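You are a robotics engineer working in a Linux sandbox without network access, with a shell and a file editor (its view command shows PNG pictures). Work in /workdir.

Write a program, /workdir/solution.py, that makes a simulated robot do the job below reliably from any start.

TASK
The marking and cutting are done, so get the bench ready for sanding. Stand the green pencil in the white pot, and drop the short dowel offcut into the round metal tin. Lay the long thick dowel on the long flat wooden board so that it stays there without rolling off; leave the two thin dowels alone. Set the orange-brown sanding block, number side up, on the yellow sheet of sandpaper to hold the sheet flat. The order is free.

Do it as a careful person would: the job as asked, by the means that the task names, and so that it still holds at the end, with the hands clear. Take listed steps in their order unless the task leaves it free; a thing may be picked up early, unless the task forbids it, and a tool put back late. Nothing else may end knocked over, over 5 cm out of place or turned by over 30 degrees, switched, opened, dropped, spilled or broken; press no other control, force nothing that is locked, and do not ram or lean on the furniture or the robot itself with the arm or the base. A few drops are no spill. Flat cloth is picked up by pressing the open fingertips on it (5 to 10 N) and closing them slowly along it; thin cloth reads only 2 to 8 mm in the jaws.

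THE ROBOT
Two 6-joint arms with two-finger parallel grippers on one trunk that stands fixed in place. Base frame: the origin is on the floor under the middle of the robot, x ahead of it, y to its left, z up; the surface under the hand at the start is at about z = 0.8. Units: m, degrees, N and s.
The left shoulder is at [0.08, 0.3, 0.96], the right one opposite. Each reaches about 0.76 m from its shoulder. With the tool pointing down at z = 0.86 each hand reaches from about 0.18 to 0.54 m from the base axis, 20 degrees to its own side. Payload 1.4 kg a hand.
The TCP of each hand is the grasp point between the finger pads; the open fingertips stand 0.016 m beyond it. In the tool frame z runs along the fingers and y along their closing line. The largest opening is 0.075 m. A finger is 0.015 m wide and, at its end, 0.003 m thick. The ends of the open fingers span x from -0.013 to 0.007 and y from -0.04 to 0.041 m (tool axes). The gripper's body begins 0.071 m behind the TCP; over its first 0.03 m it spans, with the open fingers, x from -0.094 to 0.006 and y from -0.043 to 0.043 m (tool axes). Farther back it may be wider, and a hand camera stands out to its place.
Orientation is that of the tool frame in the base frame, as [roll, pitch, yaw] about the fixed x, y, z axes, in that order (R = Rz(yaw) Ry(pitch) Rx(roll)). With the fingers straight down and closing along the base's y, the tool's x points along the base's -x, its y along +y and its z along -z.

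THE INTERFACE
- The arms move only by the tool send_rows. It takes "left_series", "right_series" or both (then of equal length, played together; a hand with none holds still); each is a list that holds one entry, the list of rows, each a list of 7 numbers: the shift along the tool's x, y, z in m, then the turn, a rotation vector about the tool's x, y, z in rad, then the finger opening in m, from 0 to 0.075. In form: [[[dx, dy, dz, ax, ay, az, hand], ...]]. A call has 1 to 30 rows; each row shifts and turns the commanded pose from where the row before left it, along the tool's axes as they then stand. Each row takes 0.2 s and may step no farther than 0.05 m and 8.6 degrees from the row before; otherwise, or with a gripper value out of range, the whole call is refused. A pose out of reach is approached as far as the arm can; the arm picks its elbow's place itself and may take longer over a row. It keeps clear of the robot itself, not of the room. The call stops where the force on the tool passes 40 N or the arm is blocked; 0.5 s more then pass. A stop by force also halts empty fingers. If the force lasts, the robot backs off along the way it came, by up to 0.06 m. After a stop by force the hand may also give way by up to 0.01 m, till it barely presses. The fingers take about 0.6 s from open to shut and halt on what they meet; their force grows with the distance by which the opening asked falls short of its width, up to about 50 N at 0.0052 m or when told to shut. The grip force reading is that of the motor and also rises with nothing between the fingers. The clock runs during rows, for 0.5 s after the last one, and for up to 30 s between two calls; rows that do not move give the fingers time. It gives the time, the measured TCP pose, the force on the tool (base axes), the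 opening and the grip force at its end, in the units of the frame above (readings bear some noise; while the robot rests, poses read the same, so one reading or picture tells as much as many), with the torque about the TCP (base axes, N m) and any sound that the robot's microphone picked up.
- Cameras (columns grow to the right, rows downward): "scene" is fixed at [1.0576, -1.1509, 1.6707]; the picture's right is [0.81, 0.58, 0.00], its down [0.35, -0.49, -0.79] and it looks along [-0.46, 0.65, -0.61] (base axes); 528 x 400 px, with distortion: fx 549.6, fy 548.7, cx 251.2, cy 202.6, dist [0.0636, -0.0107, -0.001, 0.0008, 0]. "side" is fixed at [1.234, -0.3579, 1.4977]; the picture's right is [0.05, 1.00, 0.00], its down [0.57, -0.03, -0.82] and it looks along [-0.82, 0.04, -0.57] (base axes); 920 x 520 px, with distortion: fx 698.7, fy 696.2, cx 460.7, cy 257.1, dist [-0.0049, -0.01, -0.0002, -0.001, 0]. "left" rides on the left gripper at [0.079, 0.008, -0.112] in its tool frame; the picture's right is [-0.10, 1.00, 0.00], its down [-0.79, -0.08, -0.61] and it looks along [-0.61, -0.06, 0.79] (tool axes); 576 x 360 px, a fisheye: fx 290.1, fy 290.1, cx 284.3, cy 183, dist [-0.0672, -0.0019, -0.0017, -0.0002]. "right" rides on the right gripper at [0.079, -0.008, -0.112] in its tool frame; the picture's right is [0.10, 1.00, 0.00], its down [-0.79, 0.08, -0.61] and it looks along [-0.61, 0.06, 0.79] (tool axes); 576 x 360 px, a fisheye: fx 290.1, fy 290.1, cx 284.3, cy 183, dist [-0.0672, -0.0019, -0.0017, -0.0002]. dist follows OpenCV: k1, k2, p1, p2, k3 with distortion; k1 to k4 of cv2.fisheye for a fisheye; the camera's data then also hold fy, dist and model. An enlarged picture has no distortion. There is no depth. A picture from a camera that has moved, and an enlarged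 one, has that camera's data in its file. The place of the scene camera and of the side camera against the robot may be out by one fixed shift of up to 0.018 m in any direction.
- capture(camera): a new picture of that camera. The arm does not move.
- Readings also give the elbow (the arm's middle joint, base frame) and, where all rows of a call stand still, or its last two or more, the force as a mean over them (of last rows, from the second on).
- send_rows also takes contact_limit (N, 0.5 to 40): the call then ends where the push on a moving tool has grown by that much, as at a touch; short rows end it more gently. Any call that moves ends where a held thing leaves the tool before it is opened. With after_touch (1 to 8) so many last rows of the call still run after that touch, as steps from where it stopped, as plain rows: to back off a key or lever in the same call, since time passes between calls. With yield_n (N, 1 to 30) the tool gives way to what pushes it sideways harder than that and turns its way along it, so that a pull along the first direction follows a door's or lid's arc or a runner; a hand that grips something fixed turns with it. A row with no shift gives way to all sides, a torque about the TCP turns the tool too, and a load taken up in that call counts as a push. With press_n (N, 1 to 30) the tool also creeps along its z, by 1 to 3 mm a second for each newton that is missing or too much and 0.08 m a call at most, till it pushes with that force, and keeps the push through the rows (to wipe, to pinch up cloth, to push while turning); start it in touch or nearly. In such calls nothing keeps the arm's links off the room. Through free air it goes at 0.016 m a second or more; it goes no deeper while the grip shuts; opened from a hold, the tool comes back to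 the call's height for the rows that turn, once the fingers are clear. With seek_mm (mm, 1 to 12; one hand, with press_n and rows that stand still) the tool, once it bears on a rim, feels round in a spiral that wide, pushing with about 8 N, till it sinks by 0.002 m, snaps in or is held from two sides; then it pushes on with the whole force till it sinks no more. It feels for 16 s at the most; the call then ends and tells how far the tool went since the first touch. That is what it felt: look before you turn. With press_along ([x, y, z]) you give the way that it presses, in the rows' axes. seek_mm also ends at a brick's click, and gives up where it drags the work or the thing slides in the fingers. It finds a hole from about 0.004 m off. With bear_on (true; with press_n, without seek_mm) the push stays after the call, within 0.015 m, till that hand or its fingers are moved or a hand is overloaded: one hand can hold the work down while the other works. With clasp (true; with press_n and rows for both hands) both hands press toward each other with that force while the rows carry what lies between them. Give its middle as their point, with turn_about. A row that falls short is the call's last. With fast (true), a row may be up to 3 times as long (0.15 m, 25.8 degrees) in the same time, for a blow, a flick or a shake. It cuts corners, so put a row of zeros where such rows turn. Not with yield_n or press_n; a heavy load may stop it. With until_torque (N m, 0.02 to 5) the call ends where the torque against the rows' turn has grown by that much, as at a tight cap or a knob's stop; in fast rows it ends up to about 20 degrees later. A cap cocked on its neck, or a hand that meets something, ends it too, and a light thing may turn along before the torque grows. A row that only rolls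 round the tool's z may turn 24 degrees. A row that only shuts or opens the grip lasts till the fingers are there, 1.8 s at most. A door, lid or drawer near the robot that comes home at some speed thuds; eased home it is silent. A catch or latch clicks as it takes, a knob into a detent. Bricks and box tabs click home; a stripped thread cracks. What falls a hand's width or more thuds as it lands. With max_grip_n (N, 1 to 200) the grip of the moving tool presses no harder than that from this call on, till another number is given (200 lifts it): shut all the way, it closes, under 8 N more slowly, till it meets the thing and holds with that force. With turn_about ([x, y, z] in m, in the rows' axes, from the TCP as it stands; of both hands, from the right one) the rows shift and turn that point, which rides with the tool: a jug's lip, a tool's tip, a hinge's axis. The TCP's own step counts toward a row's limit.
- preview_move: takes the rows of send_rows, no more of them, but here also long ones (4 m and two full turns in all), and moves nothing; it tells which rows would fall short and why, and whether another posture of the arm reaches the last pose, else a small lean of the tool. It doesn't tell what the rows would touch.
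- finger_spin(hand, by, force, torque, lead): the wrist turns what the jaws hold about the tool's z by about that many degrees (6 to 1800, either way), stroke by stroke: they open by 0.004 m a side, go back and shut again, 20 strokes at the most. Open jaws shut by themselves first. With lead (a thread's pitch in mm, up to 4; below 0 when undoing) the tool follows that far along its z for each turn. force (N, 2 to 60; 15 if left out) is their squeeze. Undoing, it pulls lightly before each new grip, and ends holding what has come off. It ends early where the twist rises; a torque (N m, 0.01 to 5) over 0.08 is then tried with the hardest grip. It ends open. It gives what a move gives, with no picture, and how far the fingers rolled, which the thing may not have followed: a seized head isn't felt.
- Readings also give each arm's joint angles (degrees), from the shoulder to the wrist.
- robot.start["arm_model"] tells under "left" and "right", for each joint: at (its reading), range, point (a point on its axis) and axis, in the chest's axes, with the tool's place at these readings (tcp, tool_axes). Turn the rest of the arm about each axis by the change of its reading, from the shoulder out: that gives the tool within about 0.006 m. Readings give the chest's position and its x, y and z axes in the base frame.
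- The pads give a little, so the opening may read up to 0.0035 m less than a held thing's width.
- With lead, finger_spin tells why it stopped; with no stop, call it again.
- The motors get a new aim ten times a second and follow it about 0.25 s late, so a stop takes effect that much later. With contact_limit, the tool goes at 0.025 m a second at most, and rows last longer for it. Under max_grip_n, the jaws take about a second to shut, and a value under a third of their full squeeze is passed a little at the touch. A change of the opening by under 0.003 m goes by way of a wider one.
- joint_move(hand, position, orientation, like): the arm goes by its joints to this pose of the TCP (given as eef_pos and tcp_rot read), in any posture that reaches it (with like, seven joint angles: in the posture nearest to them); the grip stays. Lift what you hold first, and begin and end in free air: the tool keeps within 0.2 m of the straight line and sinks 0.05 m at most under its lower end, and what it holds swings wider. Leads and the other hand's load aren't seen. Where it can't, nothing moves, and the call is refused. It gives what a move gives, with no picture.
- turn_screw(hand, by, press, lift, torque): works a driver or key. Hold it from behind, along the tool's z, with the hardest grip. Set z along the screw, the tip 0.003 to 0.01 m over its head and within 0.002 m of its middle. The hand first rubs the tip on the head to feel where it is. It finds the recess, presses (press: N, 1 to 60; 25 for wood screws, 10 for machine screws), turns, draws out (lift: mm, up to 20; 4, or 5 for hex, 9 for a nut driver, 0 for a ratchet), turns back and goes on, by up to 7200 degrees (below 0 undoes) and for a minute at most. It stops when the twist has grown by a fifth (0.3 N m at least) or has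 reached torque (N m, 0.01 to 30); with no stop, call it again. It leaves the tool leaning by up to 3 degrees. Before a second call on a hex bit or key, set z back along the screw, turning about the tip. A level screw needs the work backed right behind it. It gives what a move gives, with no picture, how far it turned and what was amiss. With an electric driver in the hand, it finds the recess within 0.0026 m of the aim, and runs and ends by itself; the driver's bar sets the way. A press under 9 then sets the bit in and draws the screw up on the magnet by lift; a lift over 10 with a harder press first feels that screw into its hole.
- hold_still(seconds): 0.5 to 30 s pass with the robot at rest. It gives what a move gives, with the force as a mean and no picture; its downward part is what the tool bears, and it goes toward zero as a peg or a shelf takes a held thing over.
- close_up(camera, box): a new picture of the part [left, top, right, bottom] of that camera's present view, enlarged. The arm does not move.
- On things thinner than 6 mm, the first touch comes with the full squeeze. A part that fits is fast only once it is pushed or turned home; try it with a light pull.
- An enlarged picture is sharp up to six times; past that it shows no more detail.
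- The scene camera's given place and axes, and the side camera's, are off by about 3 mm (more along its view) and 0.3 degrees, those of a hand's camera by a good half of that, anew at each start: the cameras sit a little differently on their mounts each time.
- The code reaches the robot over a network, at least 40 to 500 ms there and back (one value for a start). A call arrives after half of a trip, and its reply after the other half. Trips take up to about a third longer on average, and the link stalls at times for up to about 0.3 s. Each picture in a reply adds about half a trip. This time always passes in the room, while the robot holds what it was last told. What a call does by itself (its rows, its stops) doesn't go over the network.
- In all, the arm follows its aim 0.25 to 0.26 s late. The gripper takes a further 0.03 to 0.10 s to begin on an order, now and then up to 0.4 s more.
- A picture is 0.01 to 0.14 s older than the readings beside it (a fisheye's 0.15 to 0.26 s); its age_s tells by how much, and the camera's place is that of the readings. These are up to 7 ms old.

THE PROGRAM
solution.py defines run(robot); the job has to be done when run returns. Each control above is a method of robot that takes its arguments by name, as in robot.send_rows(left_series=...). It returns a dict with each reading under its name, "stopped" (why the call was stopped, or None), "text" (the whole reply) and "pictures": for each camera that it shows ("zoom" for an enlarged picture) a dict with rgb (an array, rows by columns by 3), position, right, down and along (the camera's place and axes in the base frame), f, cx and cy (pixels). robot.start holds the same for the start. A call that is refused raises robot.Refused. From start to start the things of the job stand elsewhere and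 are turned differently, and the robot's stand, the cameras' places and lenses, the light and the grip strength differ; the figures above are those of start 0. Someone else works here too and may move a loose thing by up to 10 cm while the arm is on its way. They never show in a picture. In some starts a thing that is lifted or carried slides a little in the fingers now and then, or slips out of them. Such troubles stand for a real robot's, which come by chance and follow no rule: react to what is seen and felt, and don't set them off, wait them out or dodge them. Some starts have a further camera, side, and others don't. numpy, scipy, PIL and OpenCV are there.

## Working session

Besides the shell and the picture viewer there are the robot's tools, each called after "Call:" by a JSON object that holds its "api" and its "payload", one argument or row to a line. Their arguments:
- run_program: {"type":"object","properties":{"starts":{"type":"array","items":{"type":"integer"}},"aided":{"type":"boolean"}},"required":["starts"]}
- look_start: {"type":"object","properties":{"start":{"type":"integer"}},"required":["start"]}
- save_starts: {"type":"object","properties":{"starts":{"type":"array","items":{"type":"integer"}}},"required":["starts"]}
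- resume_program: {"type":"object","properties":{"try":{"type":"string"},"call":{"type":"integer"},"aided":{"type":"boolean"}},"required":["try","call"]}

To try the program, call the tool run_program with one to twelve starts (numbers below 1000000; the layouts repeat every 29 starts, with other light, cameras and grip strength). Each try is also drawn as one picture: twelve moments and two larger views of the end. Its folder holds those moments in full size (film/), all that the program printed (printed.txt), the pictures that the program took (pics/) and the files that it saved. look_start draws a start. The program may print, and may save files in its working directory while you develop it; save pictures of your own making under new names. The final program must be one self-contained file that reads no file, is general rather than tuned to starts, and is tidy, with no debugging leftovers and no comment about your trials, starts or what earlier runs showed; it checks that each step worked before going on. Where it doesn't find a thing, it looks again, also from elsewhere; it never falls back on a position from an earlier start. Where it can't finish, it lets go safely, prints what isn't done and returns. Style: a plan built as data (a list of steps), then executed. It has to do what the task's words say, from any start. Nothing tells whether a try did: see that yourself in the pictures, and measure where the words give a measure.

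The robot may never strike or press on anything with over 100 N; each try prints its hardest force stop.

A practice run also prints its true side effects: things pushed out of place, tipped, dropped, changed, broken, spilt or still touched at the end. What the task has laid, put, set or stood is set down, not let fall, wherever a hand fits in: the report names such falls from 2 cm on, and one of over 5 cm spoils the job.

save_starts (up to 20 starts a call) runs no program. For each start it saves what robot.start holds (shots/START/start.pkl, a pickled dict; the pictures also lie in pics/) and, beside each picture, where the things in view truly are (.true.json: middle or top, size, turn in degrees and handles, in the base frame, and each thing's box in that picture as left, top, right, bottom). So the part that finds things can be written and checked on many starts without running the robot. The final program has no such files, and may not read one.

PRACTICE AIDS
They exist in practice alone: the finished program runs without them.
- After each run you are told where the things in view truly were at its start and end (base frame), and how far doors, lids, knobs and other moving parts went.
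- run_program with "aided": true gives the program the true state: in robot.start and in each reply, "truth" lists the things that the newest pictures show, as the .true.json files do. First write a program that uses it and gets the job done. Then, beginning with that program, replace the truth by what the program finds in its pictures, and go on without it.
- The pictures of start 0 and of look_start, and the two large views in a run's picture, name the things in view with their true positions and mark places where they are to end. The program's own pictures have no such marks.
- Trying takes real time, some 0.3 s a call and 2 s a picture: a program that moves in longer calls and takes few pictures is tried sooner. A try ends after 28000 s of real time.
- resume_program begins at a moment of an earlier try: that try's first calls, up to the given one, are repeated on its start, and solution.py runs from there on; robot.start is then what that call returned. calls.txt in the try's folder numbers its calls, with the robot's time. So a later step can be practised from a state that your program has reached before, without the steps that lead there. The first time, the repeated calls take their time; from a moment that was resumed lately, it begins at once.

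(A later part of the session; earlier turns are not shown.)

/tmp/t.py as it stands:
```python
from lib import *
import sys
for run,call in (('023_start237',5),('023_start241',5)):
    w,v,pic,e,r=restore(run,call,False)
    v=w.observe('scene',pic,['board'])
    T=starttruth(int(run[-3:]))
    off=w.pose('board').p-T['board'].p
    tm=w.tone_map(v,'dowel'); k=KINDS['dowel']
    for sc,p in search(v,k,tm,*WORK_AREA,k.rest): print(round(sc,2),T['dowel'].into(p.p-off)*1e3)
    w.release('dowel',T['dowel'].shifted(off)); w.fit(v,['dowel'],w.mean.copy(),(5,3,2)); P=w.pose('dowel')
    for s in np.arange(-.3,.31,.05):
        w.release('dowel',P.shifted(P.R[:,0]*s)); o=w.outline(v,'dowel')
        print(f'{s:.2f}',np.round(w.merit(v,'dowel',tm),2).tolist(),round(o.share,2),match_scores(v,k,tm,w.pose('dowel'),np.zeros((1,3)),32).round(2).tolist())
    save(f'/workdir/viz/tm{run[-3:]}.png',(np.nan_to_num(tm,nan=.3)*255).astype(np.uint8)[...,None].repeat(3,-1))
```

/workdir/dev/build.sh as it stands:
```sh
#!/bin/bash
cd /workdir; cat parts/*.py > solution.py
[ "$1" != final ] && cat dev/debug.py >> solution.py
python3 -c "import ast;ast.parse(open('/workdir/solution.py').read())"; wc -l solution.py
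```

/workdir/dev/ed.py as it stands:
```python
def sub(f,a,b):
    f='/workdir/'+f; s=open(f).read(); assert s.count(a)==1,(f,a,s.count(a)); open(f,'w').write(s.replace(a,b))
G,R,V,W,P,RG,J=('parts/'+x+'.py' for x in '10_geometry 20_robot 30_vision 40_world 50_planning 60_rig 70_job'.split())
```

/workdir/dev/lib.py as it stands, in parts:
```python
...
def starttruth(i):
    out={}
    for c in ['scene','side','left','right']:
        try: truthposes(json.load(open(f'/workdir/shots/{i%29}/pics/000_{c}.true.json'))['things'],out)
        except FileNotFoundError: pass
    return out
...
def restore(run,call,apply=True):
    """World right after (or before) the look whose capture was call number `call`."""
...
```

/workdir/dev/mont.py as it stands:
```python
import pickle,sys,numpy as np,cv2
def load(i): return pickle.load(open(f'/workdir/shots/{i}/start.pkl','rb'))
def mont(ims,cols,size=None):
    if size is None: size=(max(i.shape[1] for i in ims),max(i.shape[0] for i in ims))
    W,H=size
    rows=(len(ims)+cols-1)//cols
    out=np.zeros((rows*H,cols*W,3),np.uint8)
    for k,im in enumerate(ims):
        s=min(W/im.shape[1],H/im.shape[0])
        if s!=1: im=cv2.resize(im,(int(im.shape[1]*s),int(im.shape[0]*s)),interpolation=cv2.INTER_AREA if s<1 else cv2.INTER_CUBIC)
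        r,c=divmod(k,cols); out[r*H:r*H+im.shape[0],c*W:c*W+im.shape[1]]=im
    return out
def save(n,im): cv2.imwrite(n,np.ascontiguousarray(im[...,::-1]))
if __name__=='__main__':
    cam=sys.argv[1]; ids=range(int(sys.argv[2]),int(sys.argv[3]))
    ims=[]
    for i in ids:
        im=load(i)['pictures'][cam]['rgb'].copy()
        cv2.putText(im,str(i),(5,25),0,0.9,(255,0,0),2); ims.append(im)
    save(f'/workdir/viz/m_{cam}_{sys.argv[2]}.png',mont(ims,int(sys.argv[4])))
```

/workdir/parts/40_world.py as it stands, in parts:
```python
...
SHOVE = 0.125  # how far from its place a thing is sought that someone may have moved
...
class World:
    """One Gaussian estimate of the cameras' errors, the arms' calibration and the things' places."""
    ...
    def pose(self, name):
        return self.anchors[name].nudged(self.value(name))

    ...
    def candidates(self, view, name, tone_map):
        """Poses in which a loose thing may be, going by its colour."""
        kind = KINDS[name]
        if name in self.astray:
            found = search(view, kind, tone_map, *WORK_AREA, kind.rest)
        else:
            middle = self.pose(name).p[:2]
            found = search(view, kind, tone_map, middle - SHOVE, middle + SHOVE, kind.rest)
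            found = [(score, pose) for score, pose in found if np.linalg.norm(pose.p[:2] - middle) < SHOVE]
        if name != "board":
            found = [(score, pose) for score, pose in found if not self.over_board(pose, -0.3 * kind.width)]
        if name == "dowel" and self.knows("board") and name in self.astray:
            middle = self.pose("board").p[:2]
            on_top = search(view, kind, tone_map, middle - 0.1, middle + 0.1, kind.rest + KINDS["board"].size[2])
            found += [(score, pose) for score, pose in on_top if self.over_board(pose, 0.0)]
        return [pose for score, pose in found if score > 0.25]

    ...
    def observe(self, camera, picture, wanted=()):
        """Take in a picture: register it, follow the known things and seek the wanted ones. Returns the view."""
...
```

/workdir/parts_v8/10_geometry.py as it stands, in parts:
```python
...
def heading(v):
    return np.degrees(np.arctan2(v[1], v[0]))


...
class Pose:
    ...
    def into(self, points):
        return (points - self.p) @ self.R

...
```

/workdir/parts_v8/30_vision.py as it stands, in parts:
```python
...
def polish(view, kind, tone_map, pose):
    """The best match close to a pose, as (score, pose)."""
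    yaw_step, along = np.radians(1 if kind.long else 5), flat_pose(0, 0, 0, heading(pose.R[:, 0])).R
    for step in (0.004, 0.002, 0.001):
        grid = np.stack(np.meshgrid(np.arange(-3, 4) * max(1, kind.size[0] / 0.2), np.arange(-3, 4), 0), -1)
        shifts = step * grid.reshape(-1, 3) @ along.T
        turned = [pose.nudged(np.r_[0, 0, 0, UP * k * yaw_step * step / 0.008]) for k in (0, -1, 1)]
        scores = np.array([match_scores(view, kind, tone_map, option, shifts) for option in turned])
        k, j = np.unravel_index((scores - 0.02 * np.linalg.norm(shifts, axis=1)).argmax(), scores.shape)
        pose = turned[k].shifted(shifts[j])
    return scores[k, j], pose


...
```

View /workdir/viz/a.png

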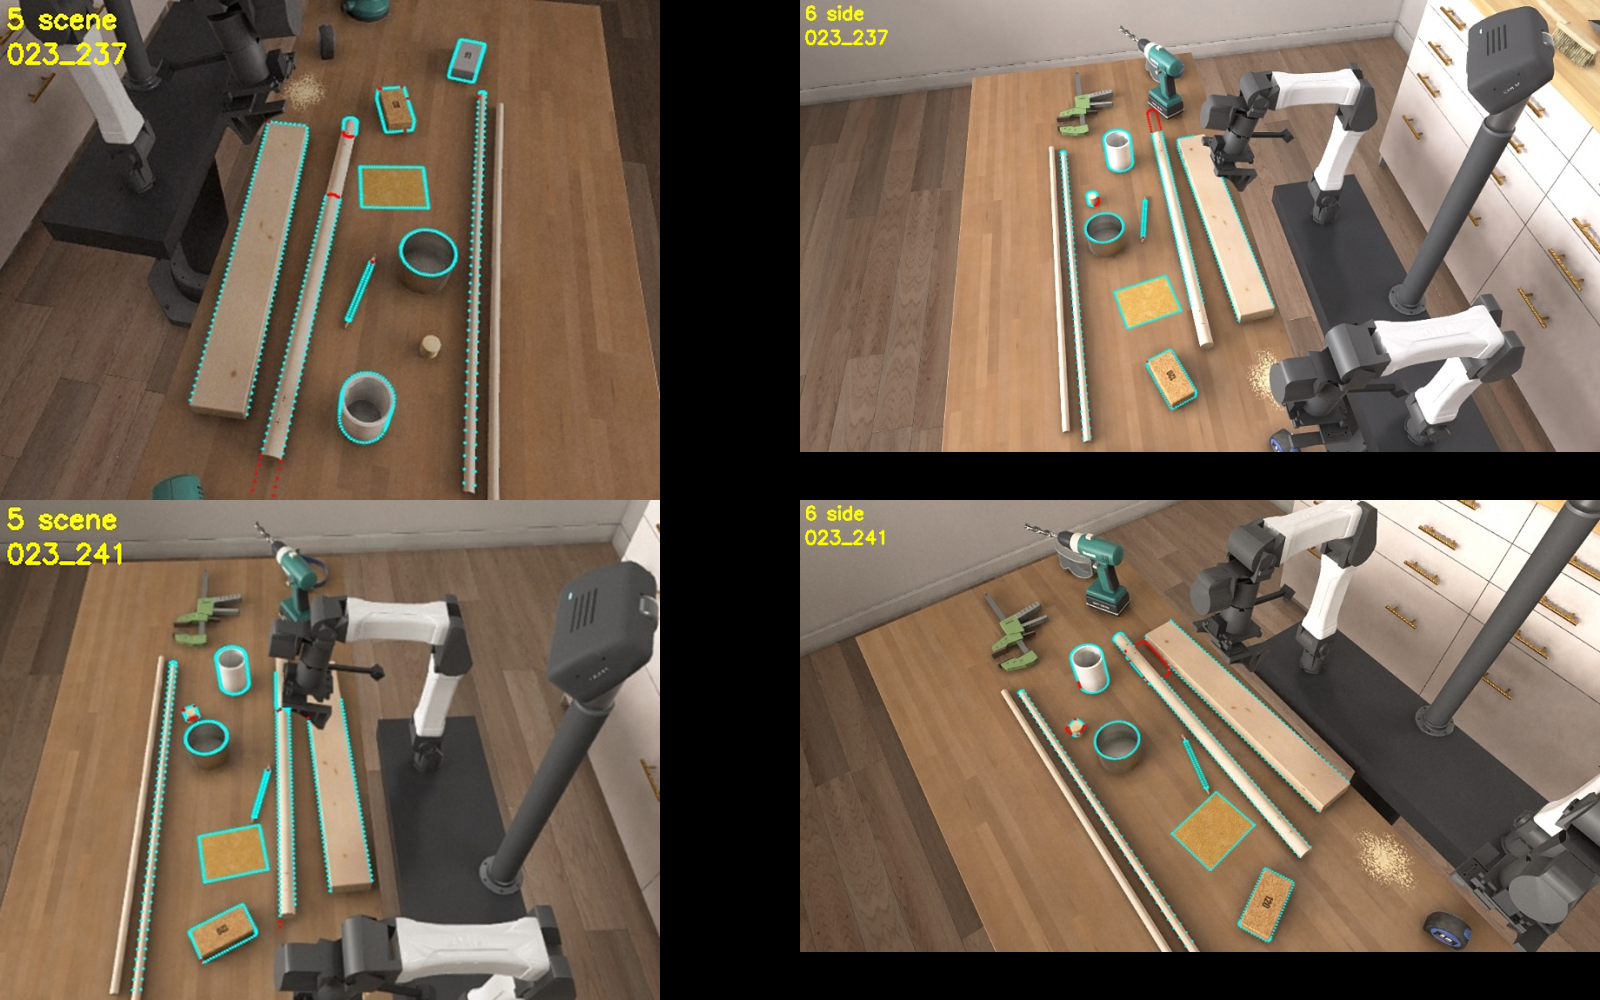

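```bash
cd /workdir/dev; export OPENBLAS_NUM_THREADS=1; cp /tmp/t.py t_ax.py; python3 t_ax.py; python3 -c "
import cv2,numpy as np
cv2.imwrite('/workdir/viz/a.png',np.hstack([cv2.resize(cv2.imread(f'/workdir/viz/tm{i}.png'),(800,600)) for i in (237,241)]))"
```

```text
0.72 [-2.  -0.9 -0. ]
0.57 [-227.7    1.1   -0. ]
0.53 [-248.4    1.3   -0. ]
0.48 [-348.6    1.9   -0. ]
-0.30 [0.83, 1.34] 0.67 [0.49]
-0.25 [0.84, 1.39] 0.73 [0.54]
-0.20 [0.84, 1.47] 0.79 [0.63]
-0.15 [0.86, 1.61] 0.88 [0.74]
-0.10 [0.87, 1.68] 0.95 [0.81]
-0.05 [0.89, 1.77] 1.0 [0.9]
-0.00 [1.0, 1.98] 1.0 [0.97]
0.05 [0.94, 1.81] 1.0 [0.86]
0.10 [0.88, 1.68] 1.0 [0.78]
0.15 [0.83, 1.55] 1.0 [0.7]
0.20 [0.78, 1.39] 1.0 [0.59]
0.25 [0.73, 1.21] 1.0 [0.47]
0.30 [0.67, 1.08] 1.0 [0.4]
0.69 [190.8   0.6  -0. ]
0.68 [204.4  -0.1  -0. ]
0.64 [239.8   0.2  -0. ]
0.55 [309.4   1.8  -0. ]
-0.30 [0.79, 1.02] 0.55 [0.29]
-0.25 [0.86, 1.2] 0.57 [0.4]
-0.20 [0.94, 1.39] 0.6 [0.5]
-0.15 [1.0, 1.5] 0.62 [0.54]
-0.10 [0.99, 1.59] 0.69 [0.6]
-0.05 [0.99, 1.63] 0.75 [0.63]
-0.00 [0.99, 1.75] 0.79 [0.75]
0.05 [0.98, 1.73] 0.81 [0.75]
0.10 [0.97, 1.7] 0.8 [0.72]
0.15 [0.95, 1.65] 0.78 [0.73]
0.20 [0.94, 1.61] 0.75 [0.71]
0.25 [0.93, 1.55] 0.68 [0.66]
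0.30 [0.92, 1.45] 0.62 [0.6]
```

View /workdir/viz/a.png

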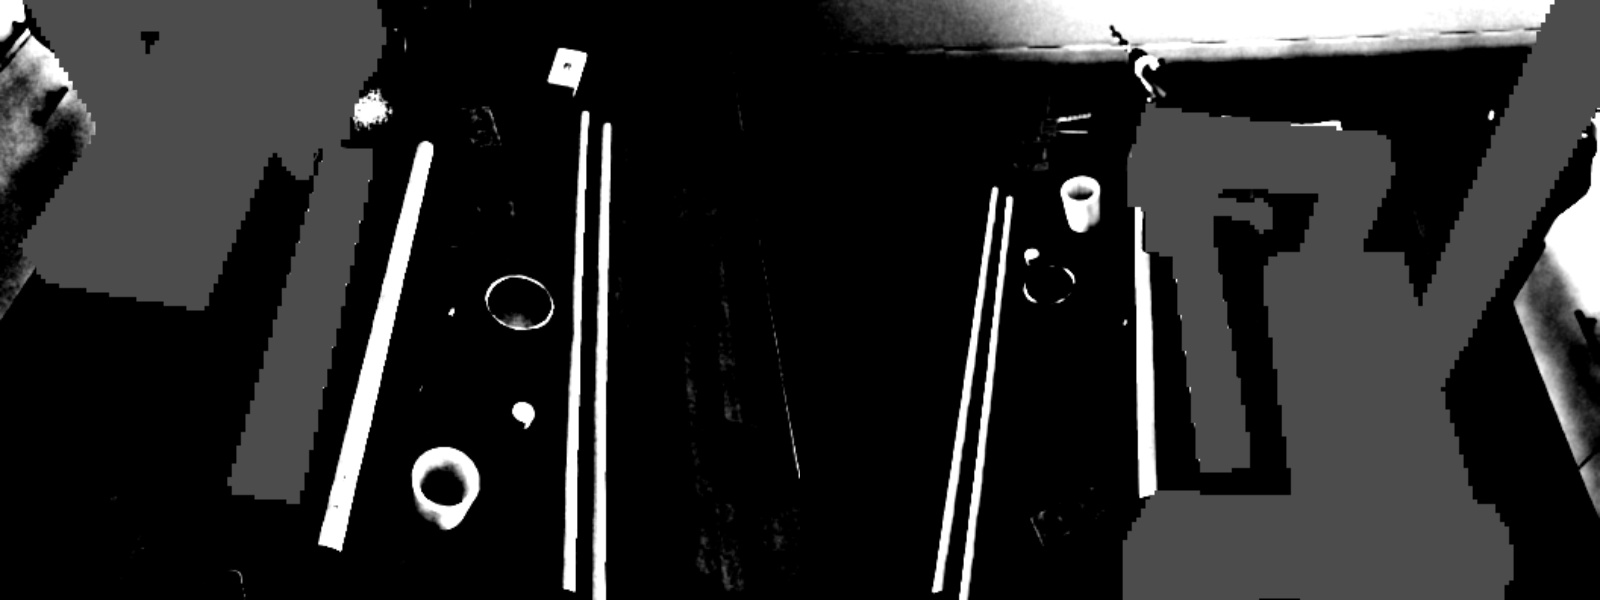

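```bash
cd /workdir/dev; export OPENBLAS_NUM_THREADS=1; cat > t_ax.py <<'EOF'
from lib import *
run,call='023_start237',5
w,v,pic,e,r=restore(run,call,False)
T=starttruth(237)
om=World.merit
def merit(self,view,name,tm):
    r=om(self,view,name,tm)
    if name=='dowel': print('merit',np.round(r,2).tolist(),T['dowel'].into(self.pose(name).p)*1e3,round(heading(self.pose(name).R[:,0])-heading(T['dowel'].R[:,0]),2))
    return r
World.merit=merit
oc=World.candidates
def cand(self,view,name,tm):
    r=oc(self,view,name,tm)
    if name=='dowel':
        for p in r: print('cand',T['dowel'].into(p.p)*1e3,round(heading(p.R[:,0])-heading(T['dowel'].R[:,0]),2))
    return r
World.candidates=cand
v=w.observe('scene',pic,['board','dowel'])
EOF
python3 t_ax.py
```

```text
cand [-235.6    4.8    0. ] -1.12
cand [-272.     4.9    0. ] -1.12
cand [-348.8    5.3    0. ] -1.12
cand [-346.6    5.4    0. ] -1.12
merit [0.84, 1.41] [-234.7    2.5    0. ] 0.19
merit [0.83, 1.37] [-270.8    2.5    0. ] 0.17
merit [0.82, 1.27] [-348.2    2.5    0. ] 0.18
merit [0.81, 1.23] [-346.     2.4    0. ] 0.19
```

```bash
cd /workdir/dev; export OPENBLAS_NUM_THREADS=1; cat > e.py <<'EOF'
from ed import *
sub(V,'''    for step in (0.004, 0.002, 0.001):
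        grid = np.stack(np.meshgrid(np.arange(-3, 4) * max(1, kind.size[0] / 0.2), np.arange(-3, 4), 0), -1)
        shifts = step * grid.reshape(-1, 3) @ along.T
''','''    for step in (0.004, 0.002, 0.001):
        lengthwise = np.arange(-6, 7) * step * 3000 if kind.long else np.arange(-3, 4)
        shifts = step * np.stack(np.meshgrid(lengthwise, np.arange(-3, 4), 0), -1).reshape(-1, 3) @ along.T
''')
sub(V,'''    """The best match close to a pose, as (score, pose)."""''','''    """The best match close to a pose, or for a long thing anywhere along it, as (score, pose)."""''')
sub(W,'''            found = [(score, pose) for score, pose in found if np.linalg.norm(pose.p[:2] - middle) < SHOVE]
''','''            found = [(score, pose) for score, pose in found
                     if kind.long or np.linalg.norm(pose.p[:2] - middle) < SHOVE]
''')
EOF
python3 e.py; python3 t_ax.py; (python3 t_survey.py "02[367]*" > s1.txt 2>&1 &) ; timeout 560 python3 t_survey.py "02[012]*" > s2.txt 2>&1; sleep 5; cat s1.txt s2.txt | sed 's/\[other thin dowel MISSING\]//; s/\[grey block MISSING\]//' | cut -c1-170
```

```text
cand [3.  2.5 0. ] -1.12
cand [-32.    2.3   0. ] -1.12
cand [-80.7   3.2   0. ] -1.12
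cand [-80.4   3.1   0. ] -1.12
merit [1.0, 1.98] [2.5 2.5 0. ] 0.17
merit [0.93, 1.84] [-31.4   2.4   0. ] 0.18
merit [0.87, 1.71] [-79.6   2.5   0. ] 0.18
merit [0.87, 1.71] [-79.2   2.5   0. ] 0.18
221 20s off [-7.1 -4.3] pen 5 pot 1 off 1 tin 1 dow 0 boa 2 blo 1 she 0 gre 0    [(170, -134)]
222 22s off [-5.3 -4.6] pen 3 pot 2 off 0 tin 1 dow 0 boa 1 blo 0 she 0    [(173, -134)]
228 19s off [-5.8  2.5] pen 5 pot 2 off 1 tin 1 dow 1 boa 1 blo 0 she 0 gre 2    [(172, -129)]
230 19s ok  [(173, -126)]
235 20s ok  [(171, -137), (211, 42)]
236 19s off [-2.8 -1.2] pen 4 pot 2 off 1 tin 1 dow 1 boa 1 blo 1 she 0 gre 1    [(175, -133)]
237 19s ok  [(176, -127)]
238 24s ok  si:grey block:21 [(192, -120)]
239 19s off [-7.2  2.7] pen 5 pot 2 off 1 tin 0 dow 0 boa 0 blo 1 she 0    [(170, -151)]
240 21s off [ -0.  -13.8] pen 5 pot 3 off 0 tin 1 dow 1 boa 1 blo 1 she 1    si:pencil:25 [(177, -144)]
241 17s off [ 2.1 -0.7] pen 2 pot 4 off 1 tin 1 dow 0 boa 0 blo 1 she 1     si:dowel:138 [(179, -131)]
242 23s ok  [(169, -140), (207, -342)]
215 21s ok  [(168, -135), (206, -538)]
220 21s ok  [(172, -118), (210, 12)]
221 19s off [-7.1 -4.2] pen 5 pot 1 off 1 tin 1 dow 0 boa 1 blo 1 she 0 gre 0    [(170, -134)]
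222 21s off [-5.3 -4.7] pen 4 pot 2 off 0 tin 1 dow 0 boa 1 blo 0 she 0    [(173, -134)]
227 20s off [-6.1 -0. ] pen 6 pot 2 off 0 tin 1 dow 1 boa 1 blo 1 she 1 gre 1    [(171, -131)]
228 18s off [-5.8  2.5] pen 5 pot 2 off 1 tin 1 dow 1 boa 0 blo 0 she 0 gre 2    [(172, -129)]
229 18s ok  [(174, -131)]
230 20s ok  [(173, -126)]
231 18s off [ 1.1 -0.4] pen 6 pot 3 off 1 tin 1 dow 0 boa 1 blo 1 she 1    [(178, -95)]
232 18s off [-5.2  3.8] pen 4 pot 2 off 1 tin 0 dow 0 boa 1 blo 1 she 1     [(172, -125)]
233 21s ok  [(174, -132)]
234 21s ok  [(170, -133)]
```

```bash
cd /workdir/dev; export OPENBLAS_NUM_THREADS=1; sleep 200; tail -n +13 s1.txt | sed 's/\[other thin dowel MISSING\]//; s/\[grey block MISSING\]//' | cut -c1-170; cat > e.py <<'EOF'
from ed import *
sub(V,'''    for step in (0.004, 0.002, 0.001):
        lengthwise = np.arange(-6, 7) * step * 3000 if kind.long else np.arange(-3, 4)
        shifts = step * np.stack(np.meshgrid(lengthwise, np.arange(-3, 4), 0), -1).reshape(-1, 3) @ along.T
''','''    for step, stride in ((0.004, 0.048), (0.002, 0.012), (0.001, 0.003)):
        near = np.arange(-3, 4) * step
        grid = np.meshgrid(np.arange(-6, 7) * stride if kind.long else near, near, 0)
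        shifts = np.stack(grid, -1).reshape(-1, 3) @ along.T
''')
EOF
python3 e.py; python3 t_ax.py | head -3; ./build.sh; wc -l ../solution.py
```

```text
243 16s off [3.  4.7] pen 9 pot 17!!! off 0 tin 1 dow 3 boa 1 blo 3 she 2    [(181, -127)]
244 16s off [-7.5 -2. ] pen 5 pot 3 off 1 tin 0 dow 0 boa 0 blo 1 she 0     [(170, -137)]
245 15s off [-3.3  1.2] pen 3 pot 3 off 1 tin 0 dow 0 boa 1 blo 2 she 0    [(174, -130)]
246 16s off [-0.6 -4.7] pen 1 pot 3 off 1 tin 1 dow 1 boa 1 blo 1 she 1    [(176, -148)]
247 15s off [-6.7 12.5] pen 5 pot 1 off 1 tin 0 dow 1 boa 1 blo 1 she 1 gre 29!!!    sc:grey block:28 [(171, -117)]
248 16s ok  [(170, -123)]
249 15s off [-3.6  1.1] pen 6 pot 2 off 1 tin 0 dow 0 boa 1 blo 2 she 1    [(174, -131)]
250 16s off [-1.2  3.8] pen 4 pot 3 off 2 tin 1 dow 1 boa 2 blo 1 she 0    [(176, -127), (217, 174)]
243 16s off [2.9 2.6] pen 8 pot 4 off 1 tin 1 dow 1 boa 1 blo 2 she 1    [(180, -128)]
251 15s ok  [(184, -124)]
252 18s ok  [(170, -131), (207, -572)]
253 14s off [-0.9  1.8] pen 5 pot 3 off 1 tin 0 dow 1 boa 2 blo 2 she 1 gre 3    [(177, -131)]
254 16s off [-0.5 -6.5] pen 5 pot 1 off 1 tin 1 dow 0 boa 1 blo 1 she 1 gre 1252/-83!!!   [(177, -135), (216, 123)]
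cand [3.  2.5 0. ] -1.12
cand [-32.    2.3   0. ] -1.12
cand [-80.7   3.2   0. ] -1.12
1874 solution.py
1874 ../solution.py
```

Call:
{"api": "run_program", "payload": {
  "starts": [281,310,266,270],
  "aided": true
}}

```text
start 281: the program ran to its end; ended at 446 s after 219 calls; force stops 0; side effects: none; picture: runs/028_start281/film.png
truly, at the start (base frame, m): pencil middle [0.503, -0.363, 0.804], turned -103.0 degrees; pen pot middle [0.582, -0.701, 0.85], turned 92.0 degrees; dowel end middle [0.544, -0.49, 0.815], turned 163.0 degrees; scrap tin middle [0.639, -0.335, 0.835], turned 37.0 degrees; thick four-spot dowel middle [0.45, -0.38, 0.816], turned 90.0 degrees; backer board top top [0.331, -0.382, 0.838], turned 93.0 degrees; coarse sanding block middle [0.471, 0.091, 0.816], turned 137.0 degrees; sandpaper sheet middle [0.57, -0.16, 0.8], its own corners [[0.649, -0.204, 0.8], [0.629, -0.091, 0.8], [0.491, -0.115, 0.8], [0.511, -0.229, 0.8]], 100% lying open; tape measure middle [0.34, 0.27, 0.833], turned 110.0 degrees; sander switch middle [0.451, 0.457, 0.887], slid to 0.0 (shut 0.0, open 0.016); palm sander middle [0.415, 0.474, 0.867], turned 164.0 degrees; battery pack middle [0.339, 0.518, 0.885], turned 162.0 degrees; backer board middle [0.331, -0.382, 0.819], turned 93.0 degrees; fine sanding block middle [0.7, 0.28, 0.816], turned 82.0 degrees; cordless drill middle [0.399, -0.908, 0.936], turned -62.0 degrees; battery pack middle [0.398, -0.906, 0.823], turned -62.0 degrees
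truly, at the end (base frame, m): pencil middle [0.588, -0.702, 0.895], turned 78.0 degrees; pen pot middle [0.582, -0.701, 0.85], turned 92.0 degrees; dowel end middle [0.663, -0.333, 0.82], turned -93.0 degrees; scrap tin middle [0.639, -0.335, 0.835], turned 37.0 degrees; thick four-spot dowel middle [0.332, -0.386, 0.854], turned 93.0 degrees; backer board top top [0.331, -0.382, 0.838], turned 93.0 degrees; coarse sanding block middle [0.57, -0.161, 0.816], turned 10.0 degrees; sandpaper sheet middle [0.57, -0.16, 0.8], its own corners [[0.649, -0.204, 0.8], [0.629, -0.091, 0.8], [0.491, -0.115, 0.801], [0.511, -0.229, 0.8]], 100% lying open; tape measure middle [0.34, 0.27, 0.833], turned 110.0 degrees; backer board middle [0.331, -0.382, 0.819], turned 93.0 degrees; sander switch middle [0.451, 0.457, 0.887], slid to 0.0 (shut 0.0, open 0.016); battery pack middle [0.339, 0.518, 0.885], turned 162.0 degrees; palm sander middle [0.415, 0.474, 0.867], turned 164.0 degrees
truly, parts that move: sander switch slides from 0 (shut) to 16 (open) mm: 0 at the start, 0 to 0 on the way, 0 at the end; drill direction switch slides from -6 (shut) to 6 (open) mm: 6 at the start, 6 to 6 on the way, 6 at the end; drill speed switch slides from 0 (shut) to 14 (open) mm: 0 at the start, 0 to 0 on the way, 0 at the end; drill trigger slides from 0 (shut) to 10 (open) mm: -0 at the start, -0 to -0 on the way, -0 at the end; spare bar clamp release lever turns from 0 (shut) to 22 (open) degrees: -0 at the start, -0 to -0 on the way, -0 at the end
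#39 JUMP scene board 22 
#42 JUMP scene board 27 
98 slide ['block']
The bench is ready for sanding.

start 310: the program ran to its end; ended at 372 s after 203 calls; force stops 0; side effects: none; picture: runs/028_start310/film.png
truly, at the start (base frame, m): pencil middle [0.503, -0.363, 0.804], turned -103.0 degrees; pen pot middle [0.582, -0.701, 0.85], turned 92.0 degrees; dowel end middle [0.544, -0.49, 0.815], turned 163.0 degrees; scrap tin middle [0.639, -0.335, 0.835], turned 37.0 degrees; thick four-spot dowel middle [0.45, -0.38, 0.816], turned 90.0 degrees; backer board top top [0.331, -0.382, 0.838], turned 93.0 degrees; coarse sanding block middle [0.471, 0.091, 0.816], turned 137.0 degrees; sandpaper sheet middle [0.57, -0.16, 0.8], its own corners [[0.649, -0.204, 0.8], [0.629, -0.091, 0.8], [0.491, -0.115, 0.8], [0.511, -0.229, 0.8]], 100% lying open; tape measure middle [0.34, 0.27, 0.833], turned 110.0 degrees; sander switch middle [0.451, 0.457, 0.887], slid to 0.0 (shut 0.0, open 0.016); palm sander middle [0.415, 0.474, 0.867], turned 164.0 degrees; battery pack middle [0.339, 0.518, 0.885], turned 162.0 degrees; backer board middle [0.331, -0.382, 0.819], turned 93.0 degrees; fine sanding block middle [0.7, 0.28, 0.816], turned 82.0 degrees; cordless drill middle [0.399, -0.908, 0.936], turned -62.0 degrees; battery pack middle [0.398, -0.906, 0.823], turned -62.0 degrees
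truly, at the end (base frame, m): pencil middle [0.599, -0.701, 0.882], turned 175.0 degrees; pen pot middle [0.582, -0.701, 0.85], turned 92.0 degrees; dowel end middle [0.65, -0.333, 0.819], turned -63.0 degrees; scrap tin middle [0.639, -0.335, 0.835], turned 37.0 degrees; thick four-spot dowel middle [0.331, -0.382, 0.854], turned 93.0 degrees; backer board top top [0.331, -0.382, 0.838], turned 93.0 degrees; coarse sanding block middle [0.573, -0.159, 0.816], turned 11.0 degrees; sandpaper sheet middle [0.571, -0.16, 0.8], its own corners [[0.65, -0.204, 0.8], [0.63, -0.091, 0.8], [0.492, -0.115, 0.801], [0.512, -0.229, 0.8]], 100% lying open; tape measure middle [0.34, 0.27, 0.833], turned 110.0 degrees; backer board middle [0.331, -0.382, 0.819], turned 93.0 degrees; sander switch middle [0.451, 0.457, 0.887], slid to 0.0 (shut 0.0, open 0.016); battery pack middle [0.339, 0.518, 0.885], turned 162.0 degrees; palm sander middle [0.415, 0.474, 0.867], turned 164.0 degrees
truly, parts that move: sander switch slides from 0 (shut) to 16 (open) mm: 0 at the start, 0 to 0 on the way, 0 at the end; drill direction switch slides from -6 (shut) to 6 (open) mm: 6 at the start, 6 to 6 on the way, 6 at the end; drill speed switch slides from 0 (shut) to 14 (open) mm: 0 at the start, 0 to 0 on the way, 0 at the end; drill trigger slides from 0 (shut) to 10 (open) mm: -0 at the start, -0 to -0 on the way, -0 at the end; spare bar clamp release lever turns from 0 (shut) to 22 (open) degrees: -0 at the start, -0 to -0 on the way, -0 at the end
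93 slide ['block']
#118 JUMP scene block 20 
The bench is ready for sanding.

start 266: the program ran to its end; ended at 378 s after 182 calls; force stops 0; side effects: none; picture: runs/028_start266/film.png
truly, at the start (base frame, m): pencil middle [0.54, -0.43, 0.804], turned -101.0 degrees; pen pot middle [0.579, -0.671, 0.85], turned 146.0 degrees; dowel end middle [0.675, -0.527, 0.815], turned 1.0 degrees; scrap tin middle [0.65, -0.366, 0.835], turned -120.0 degrees; thick four-spot dowel middle [0.45, -0.38, 0.816], turned 90.0 degrees; backer board top top [0.331, -0.382, 0.838], turned 93.0 degrees; coarse sanding block middle [0.546, 0.065, 0.816], turned -72.0 degrees; sandpaper sheet middle [0.57, -0.16, 0.8], its own corners [[0.649, -0.204, 0.8], [0.629, -0.091, 0.8], [0.491, -0.115, 0.8], [0.511, -0.229, 0.8]], 100% lying open; tape measure middle [0.34, 0.27, 0.833], turned 110.0 degrees; sander switch middle [0.451, 0.457, 0.887], slid to 0.0 (shut 0.0, open 0.016); palm sander middle [0.415, 0.474, 0.867], turned 164.0 degrees; battery pack middle [0.339, 0.518, 0.885], turned 162.0 degrees; backer board middle [0.331, -0.382, 0.819], turned 93.0 degrees; fine sanding block middle [0.7, 0.28, 0.816], turned 82.0 degrees; cordless drill middle [0.399, -0.908, 0.936], turned -62.0 degrees; battery pack middle [0.398, -0.906, 0.823], turned -62.0 degrees
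truly, at the end (base frame, m): pencil middle [0.59, -0.685, 0.884], turned -42.0 degrees; pen pot middle [0.579, -0.671, 0.85], turned 146.0 degrees; dowel end middle [0.626, -0.377, 0.819], turned 98.0 degrees; scrap tin middle [0.65, -0.366, 0.835], turned -120.0 degrees; thick four-spot dowel middle [0.331, -0.381, 0.854], turned 93.0 degrees; backer board top top [0.331, -0.382, 0.838], turned 93.0 degrees; coarse sanding block middle [0.569, -0.147, 0.816], turned -30.0 degrees; sandpaper sheet middle [0.572, -0.161, 0.8], its own corners [[0.651, -0.206, 0.8], [0.631, -0.093, 0.8], [0.493, -0.117, 0.8], [0.513, -0.23, 0.8]], 100% lying open; tape measure middle [0.34, 0.27, 0.833], turned 110.0 degrees; backer board middle [0.331, -0.382, 0.819], turned 93.0 degrees; sander switch middle [0.451, 0.457, 0.887], slid to 0.0 (shut 0.0, open 0.016); battery pack middle [0.339, 0.518, 0.885], turned 162.0 degrees; palm sander middle [0.415, 0.474, 0.867], turned 164.0 degrees
truly, parts that move: sander switch slides from 0 (shut) to 16 (open) mm: 0 at the start, 0 to 0 on the way, 0 at the end; drill direction switch slides from -6 (shut) to 6 (open) mm: 6 at the start, 6 to 6 on the way, 6 at the end; drill speed switch slides from 0 (shut) to 14 (open) mm: 0 at the start, 0 to 0 on the way, 0 at the end; drill trigger slides from 0 (shut) to 10 (open) mm: -0 at the start, -0 to -0 on the way, -0 at the end
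The bench is ready for sanding.

start 270: the program ran to its end; ended at 308 s after 175 calls; force stops 0; side effects: none; picture: runs/028_start270/film.png
truly, at the start (base frame, m): pencil middle [0.457, -0.264, 0.804], turned 76.0 degrees; pen pot middle [0.528, -0.622, 0.85], turned 133.0 degrees; dowel end middle [0.636, -0.506, 0.815], turned -145.0 degrees; scrap tin middle [0.586, -0.388, 0.835], turned -111.0 degrees; thick four-spot dowel middle [0.4, -0.33, 0.816], turned 90.0 degrees; backer board top top [0.281, -0.332, 0.838], turned 93.0 degrees; coarse sanding block middle [0.532, 0.08, 0.816], turned 26.0 degrees; sandpaper sheet middle [0.52, -0.11, 0.8], its own corners [[0.599, -0.154, 0.8], [0.579, -0.041, 0.8], [0.441, -0.065, 0.8], [0.461, -0.179, 0.8]], 100% lying open; tape measure middle [0.29, 0.32, 0.833], turned 110.0 degrees; backer board middle [0.281, -0.332, 0.819], turned 93.0 degrees; sander switch middle [0.401, 0.507, 0.887], slid to 0.0 (shut 0.0, open 0.016); palm sander middle [0.365, 0.524, 0.867], turned 164.0 degrees; fine sanding block middle [0.65, 0.33, 0.816], turned 82.0 degrees; battery pack middle [0.289, 0.568, 0.885], turned 162.0 degrees; thin dowel middle [0.697, -0.24, 0.808], turned 90.0 degrees; thin dowel middle [0.736, -0.27, 0.808], turned 90.0 degrees
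truly, at the end (base frame, m): pencil middle [0.522, -0.62, 0.895], turned 140.0 degrees; pen pot middle [0.528, -0.622, 0.85], turned 133.0 degrees; dowel end middle [0.588, -0.38, 0.819], turned 160.0 degrees; scrap tin middle [0.586, -0.388, 0.835], turned -111.0 degrees; thick four-spot dowel middle [0.28, -0.331, 0.854], turned 93.0 degrees; backer board top top [0.281, -0.332, 0.838], turned 93.0 degrees; coarse sanding block middle [0.499, -0.11, 0.816], turned 10.0 degrees; sandpaper sheet middle [0.524, -0.115, 0.8], its own corners [[0.603, -0.16, 0.8], [0.583, -0.047, 0.8], [0.445, -0.071, 0.8], [0.465, -0.184, 0.8]], 100% lying open; tape measure middle [0.29, 0.32, 0.833], turned 110.0 degrees; backer board middle [0.281, -0.332, 0.819], turned 93.0 degrees; sander switch middle [0.401, 0.507, 0.887], slid to 0.0 (shut 0.0, open 0.016); palm sander middle [0.365, 0.524, 0.867], turned 164.0 degrees; battery pack middle [0.289, 0.568, 0.885], turned 162.0 degrees; fine sanding block middle [0.65, 0.33, 0.816], turned 82.0 degrees
truly, parts that move: sander switch slides from 0 (shut) to 16 (open) mm: 0 at the start, 0 to 0 on the way, 0 at the end; drill direction switch slides from -6 (shut) to 6 (open) mm: 6 at the start, 6 to 6 on the way, 6 at the end; spare bar clamp release lever turns from 0 (shut) to 22 (open) degrees: -0 at the start, -0 to -0 on the way, -0 at the end; drill speed switch slides from 0 (shut) to 14 (open) mm: 0 at the start, 0 to 0 on the way, 0 at the end; drill trigger slides from 0 (shut) to 10 (open) mm: -0 at the start, -0 to -0 on the way, -0 at the end
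#123 JUMP scene block 20 
The bench is ready for sanding.
```

```bash
cd /workdir/dev; ./sh.sh 028_start270 88 126 190; echo; ./sh.sh 028_start281 34 52 190; grep -n "def onto_sheet" -A22 ../parts/50_planning.py
```

```text
#88 travel right to [ 305.3 -318.6 1055.7] err [0.6 0.1 0.4]
#89 t163 scene 0.6s 799-99999-- moved [] pencil[-2.2 -7.5 -0. ] 
#89 patch tin 12
#90 t163 side 0.7s 999-599999- moved [] pencil[-2.  -7.9 -0. ] 
#90 patch tin 568
#90 check offcut_is_in_tin True in 2 calls
#90 find ['block', 'sheet']
#91 t163 scene 1.0s 799-99999-- moved [] pencil[-2.  -7.8 -0. ] 
#92 jaws 75 -> 75.0 grip 0.0 moved [-0.4  0.7 -0.2]
#93 travel right to [489.3  44.7 935. ] err [-1.2  0.4  1.5]
#94 t173 right 0.6s --9---69-9- moved [] pencil[-1.4 -8.2 -0. ] 
#95 settle x1 to [488.9  46.1 886.8] err [-0.8 -0.7 -2.9] first [-0.8 -0.7 -2.9] lead [ 0.3  0.5 -5. ] F [-4.5 -5.3 -0.7]
#96 t176 right 0.6s --7---69-6- moved [] pencil[-1.3 -8.2 -0. ] 
#97 settle x1 to [493.5  48.6 863.9] err [1.9 0.8 2.9] first [1.9 0.8 2.9] lead [-1.4 -1.  -8.3] F [0.7 1.1 0.7]
#98 t179 right 1.2s --5---69-3- moved [] pencil[-1.3 -8.2 -0. ] {'grey block'}
#99 settle x1 to [496.2  49.8 850.8] err [-0.7  0.4  0.6] first [-0.7  0.4  0.6] lead [-0.1 -2.5 -8.8] F [-1.4 -1.7  1.8]
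#100 settle x1 to [499.4  51.3 834.4] err [-1.2 -1.9 -0. ] first [-1.2 -1.9 -0. ] lead [ 1.3 -1.5 -8.7] F [-3.5 -3.   0.8]
#101 settle x1 to [502.   52.6 821.3] err [2.3 0.6 0.4] first [2.3 0.6 0.4] lead [-0.1 -1.2 -7.5] F [1.5 0.9 1.4]
#102 jaws 0 -> 62.8 grip 60.1 moved [ 0.1  0.1 -0.5]
#105 t189 right 0.5s --6---99-7- moved ['block'] pencil[-2.4 -8.2 -0. ] | block in hand [-17.5   0.6  19.3] ax 30 w 62.8 
#106 travel right to [ 486.5 -133.5  869.3] err [-1.9 -1.6 -3.8]
#107 t193 right 0.5s --7--88899- moved [] pencil[-3.3 -7.2 -0. ] | block in hand [-17.6   1.   19.1] ax 30 w 62.8 
#108 t193 right 0.5s --6--78999- moved [] pencil[-3.3 -7.  -0. ] | block in hand [-17.5   0.9  18.9] ax 30 w 62.8 
#109 t193 scene 0.7s 799-99995-- moved ['block'] pencil[-2.7 -7.  -0. ] | block in hand [-13.8   0.7  15.8] ax 29 w 62.8 
#110 t193 side 0.7s 999-699999- moved [] pencil[-2.2 -7.2 -0. ] | block in hand [-15.2   1.3  14.6] ax 29 w 62.8 
#111 settle x1 to [ 492.  -134.6  865.5] err [-1.2  0.8  0.7] first [-1.2  0.8  0.7] lead [ 4.  0. -0.] F [-5.  -2.5  0. ]
#112 settle x1 to [ 492.  -134.6  838.6] err [0.3 0.8 2.3] first [0.3 0.8 2.3] lead [ 1.6 -1.8 -4.7] F [-0.8 -0.6  1.1]
#113 t200 right 0.5s --6--65998- moved [] pencil[-2.2 -7.2 -0. ] | block in hand [-14.7   1.3  15.6] ax 29 w 62.8 
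#115 lower x2 err [-1.1  1.   0.2]
#116 jaws 0 -> 63.4 grip 9.6 moved [ 0.2 -0.4  0.1]
#117 jaws 70 -> 70.0 grip 0.1 moved [0.1 1.1 0.6]
#118 jaws 80 -> 75.0 grip 0.1 moved [ 0.1 -0.1  0. ]
#120 t212 right 1.5s --7--90799- moved ['sheet'] pencil[-3.  -7.5 -0. ] block[18.9  0.3  0. ] {'block'}
#121 travel right to [ 306.4 -319.4 1056.2] err [1.9 0.2 2.1]
#122 find ['block', 'sheet']
#123 JUMP scene block 20 
#123 t219 scene 1.0s 799-99999-- moved ['block'] pencil[-2.6 -7.4 -0. ] 
#124 find ['block', 'sheet']
#125 t222 scene 0.9s 799-99999-- moved [] pencil[-2.5 -7.5 -0. ] 
#126 t222 scene 0.8s 799-99999-- moved [] pencil[-2.5 -7.5 -0. ] 
#126 patch block 304
#126 check block_lies_on_sheet True in 5 calls
#126 find ['pencil', 'pot']

#36 t82 right 0.3s 9898-9-99-- moved [] | dowel in hand [-0.7  1.5  4.7] ax -0 w 31.3 
#37 travel right to [ 336.4 -380.1  886.7] err [-3.9  1.4 -4.1]
#38 t86 right 0.4s 94---9-99-- moved [] | dowel in hand [-0.7  1.5  4.7] ax -0 w 31.3 
#39 JUMP scene board 22 
#39 t86 scene 0.7s 969979999-8 moved ['board'] pencil[-1.1 -5.  -0. ] board[-0.4 20.8  0. ] | dowel in hand [-0.6  1.5  5.8] ax -0 w 31.3 
#40 travel right to [ 335.1 -358.8  887.8] err [-4.1  1.5 -3.7]
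#41 t89 right 0.4s 94-----99-- moved [] pencil[-1.1 -4.9 -0. ] board[-0.3 22.5 -0. ] | dowel in hand [-0.6  1.5  5.8] ax -0 w 31.3 
#42 JUMP scene board 27 
#42 t89 scene 0.7s 959989999-7 moved ['board'] | dowel in hand [-1.   1.5  6.2] ax -0 w 31.3 
#43 travel right to [ 336.7 -384.3  888.2] err [-5.2  1.7 -5.8]
#44 t93 right 0.4s 94---9-99-- moved [] | dowel in hand [-1.   1.5  6.2] ax -0 w 31.3 {'dowel'}
#45 t93 scene 0.7s 969989999-8 moved [] | dowel in hand [-0.8  1.4  6.5] ax -0 w 31.3 
#46 settle x1 to [ 336.4 -384.2  882.7] err [1.9 0.3 0.3] first [1.9 0.3 0.3] lead [ 2.9 -3.1  5. ] F [ 1.4  0.  -2.9]
#47 settle x1 to [ 336.4 -384.2  874.5] err [-0.8  0.8  0.7] first [-0.8  0.8  0.7] lead [ 2.4 -3.6  1.5] F [-1.   0.3 -1.2]
#48 t98 right 0.4s 95---9-99-- moved [] | dowel in hand [-0.6  1.5  6.6] ax -0 w 31.3 
#50 lower x2 err [ 0.4  1.1 -0.4]
#51 jaws 0 -> 31.6 grip 7.3 moved [ 0.  -0.1  0. ]
#52 jaws 38 -> 37.7 grip 0.0 moved [-0.1 -0.  -0. ]
223:def onto_sheet(sheet, grip):
224-    yaw, x, y = combinations(np.arange(0, 360, 10), [0, -0.01, 0.01], [0, -0.012, 0.012])
225-    costs = 3 * np.sin(np.radians(yaw)) ** 2 + (np.hypot(x, y) / 0.012) ** 2
226-    gap = 0.003  # so as not to drag the sheet
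227-    return level_spots(sheet, KINDS["block"].size[2] / 2 + gap, grip, yaw, x, y, costs, 0.042)
228-
229-
230-def into_tin(tin, grip):
231-    """The offcut hangs in or just over the tin, whichever way up."""
232-    yaw, tilt, height, inward = combinations(np.arange(-180, 180, 15), [0, 15, 30, 40, 50, 60],
233-                                             [-0.005, 0.015, 0.03, 0.045, 0.06], [0, 0.012])
234-    R = tool_axes(yaw, tilt)
235-    middles = tin.p + np.outer(height, UP) - inward[:, None] * unit(R[:, :, 2] * (1, 1, 0))
236-    costs = (tilt / 60) ** 2 + 30 * height + 40 * inward
237-    backs = (0.08 - height)[:, None] * (UP - 0.3 * R[:, :, 2] * (1, 1, 0))
238-    return Options(Pose(middles - R @ grip.inverse().p, R), costs, backs)
239-
240-
241-def into_pot(pot, grip):
242-    """The pencil's longer free end goes down to the pot's floor, upright or leaning a little."""
243-    lean, way, spin = combinations([0, 8, 15, 22], np.arange(0, 360, 45), np.arange(0, 360, 12))
244-    keep = (lean > 0) | (way == 0)
245-    lean, way, spin = np.radians([lean[keep], way[keep], spin[keep]])
```

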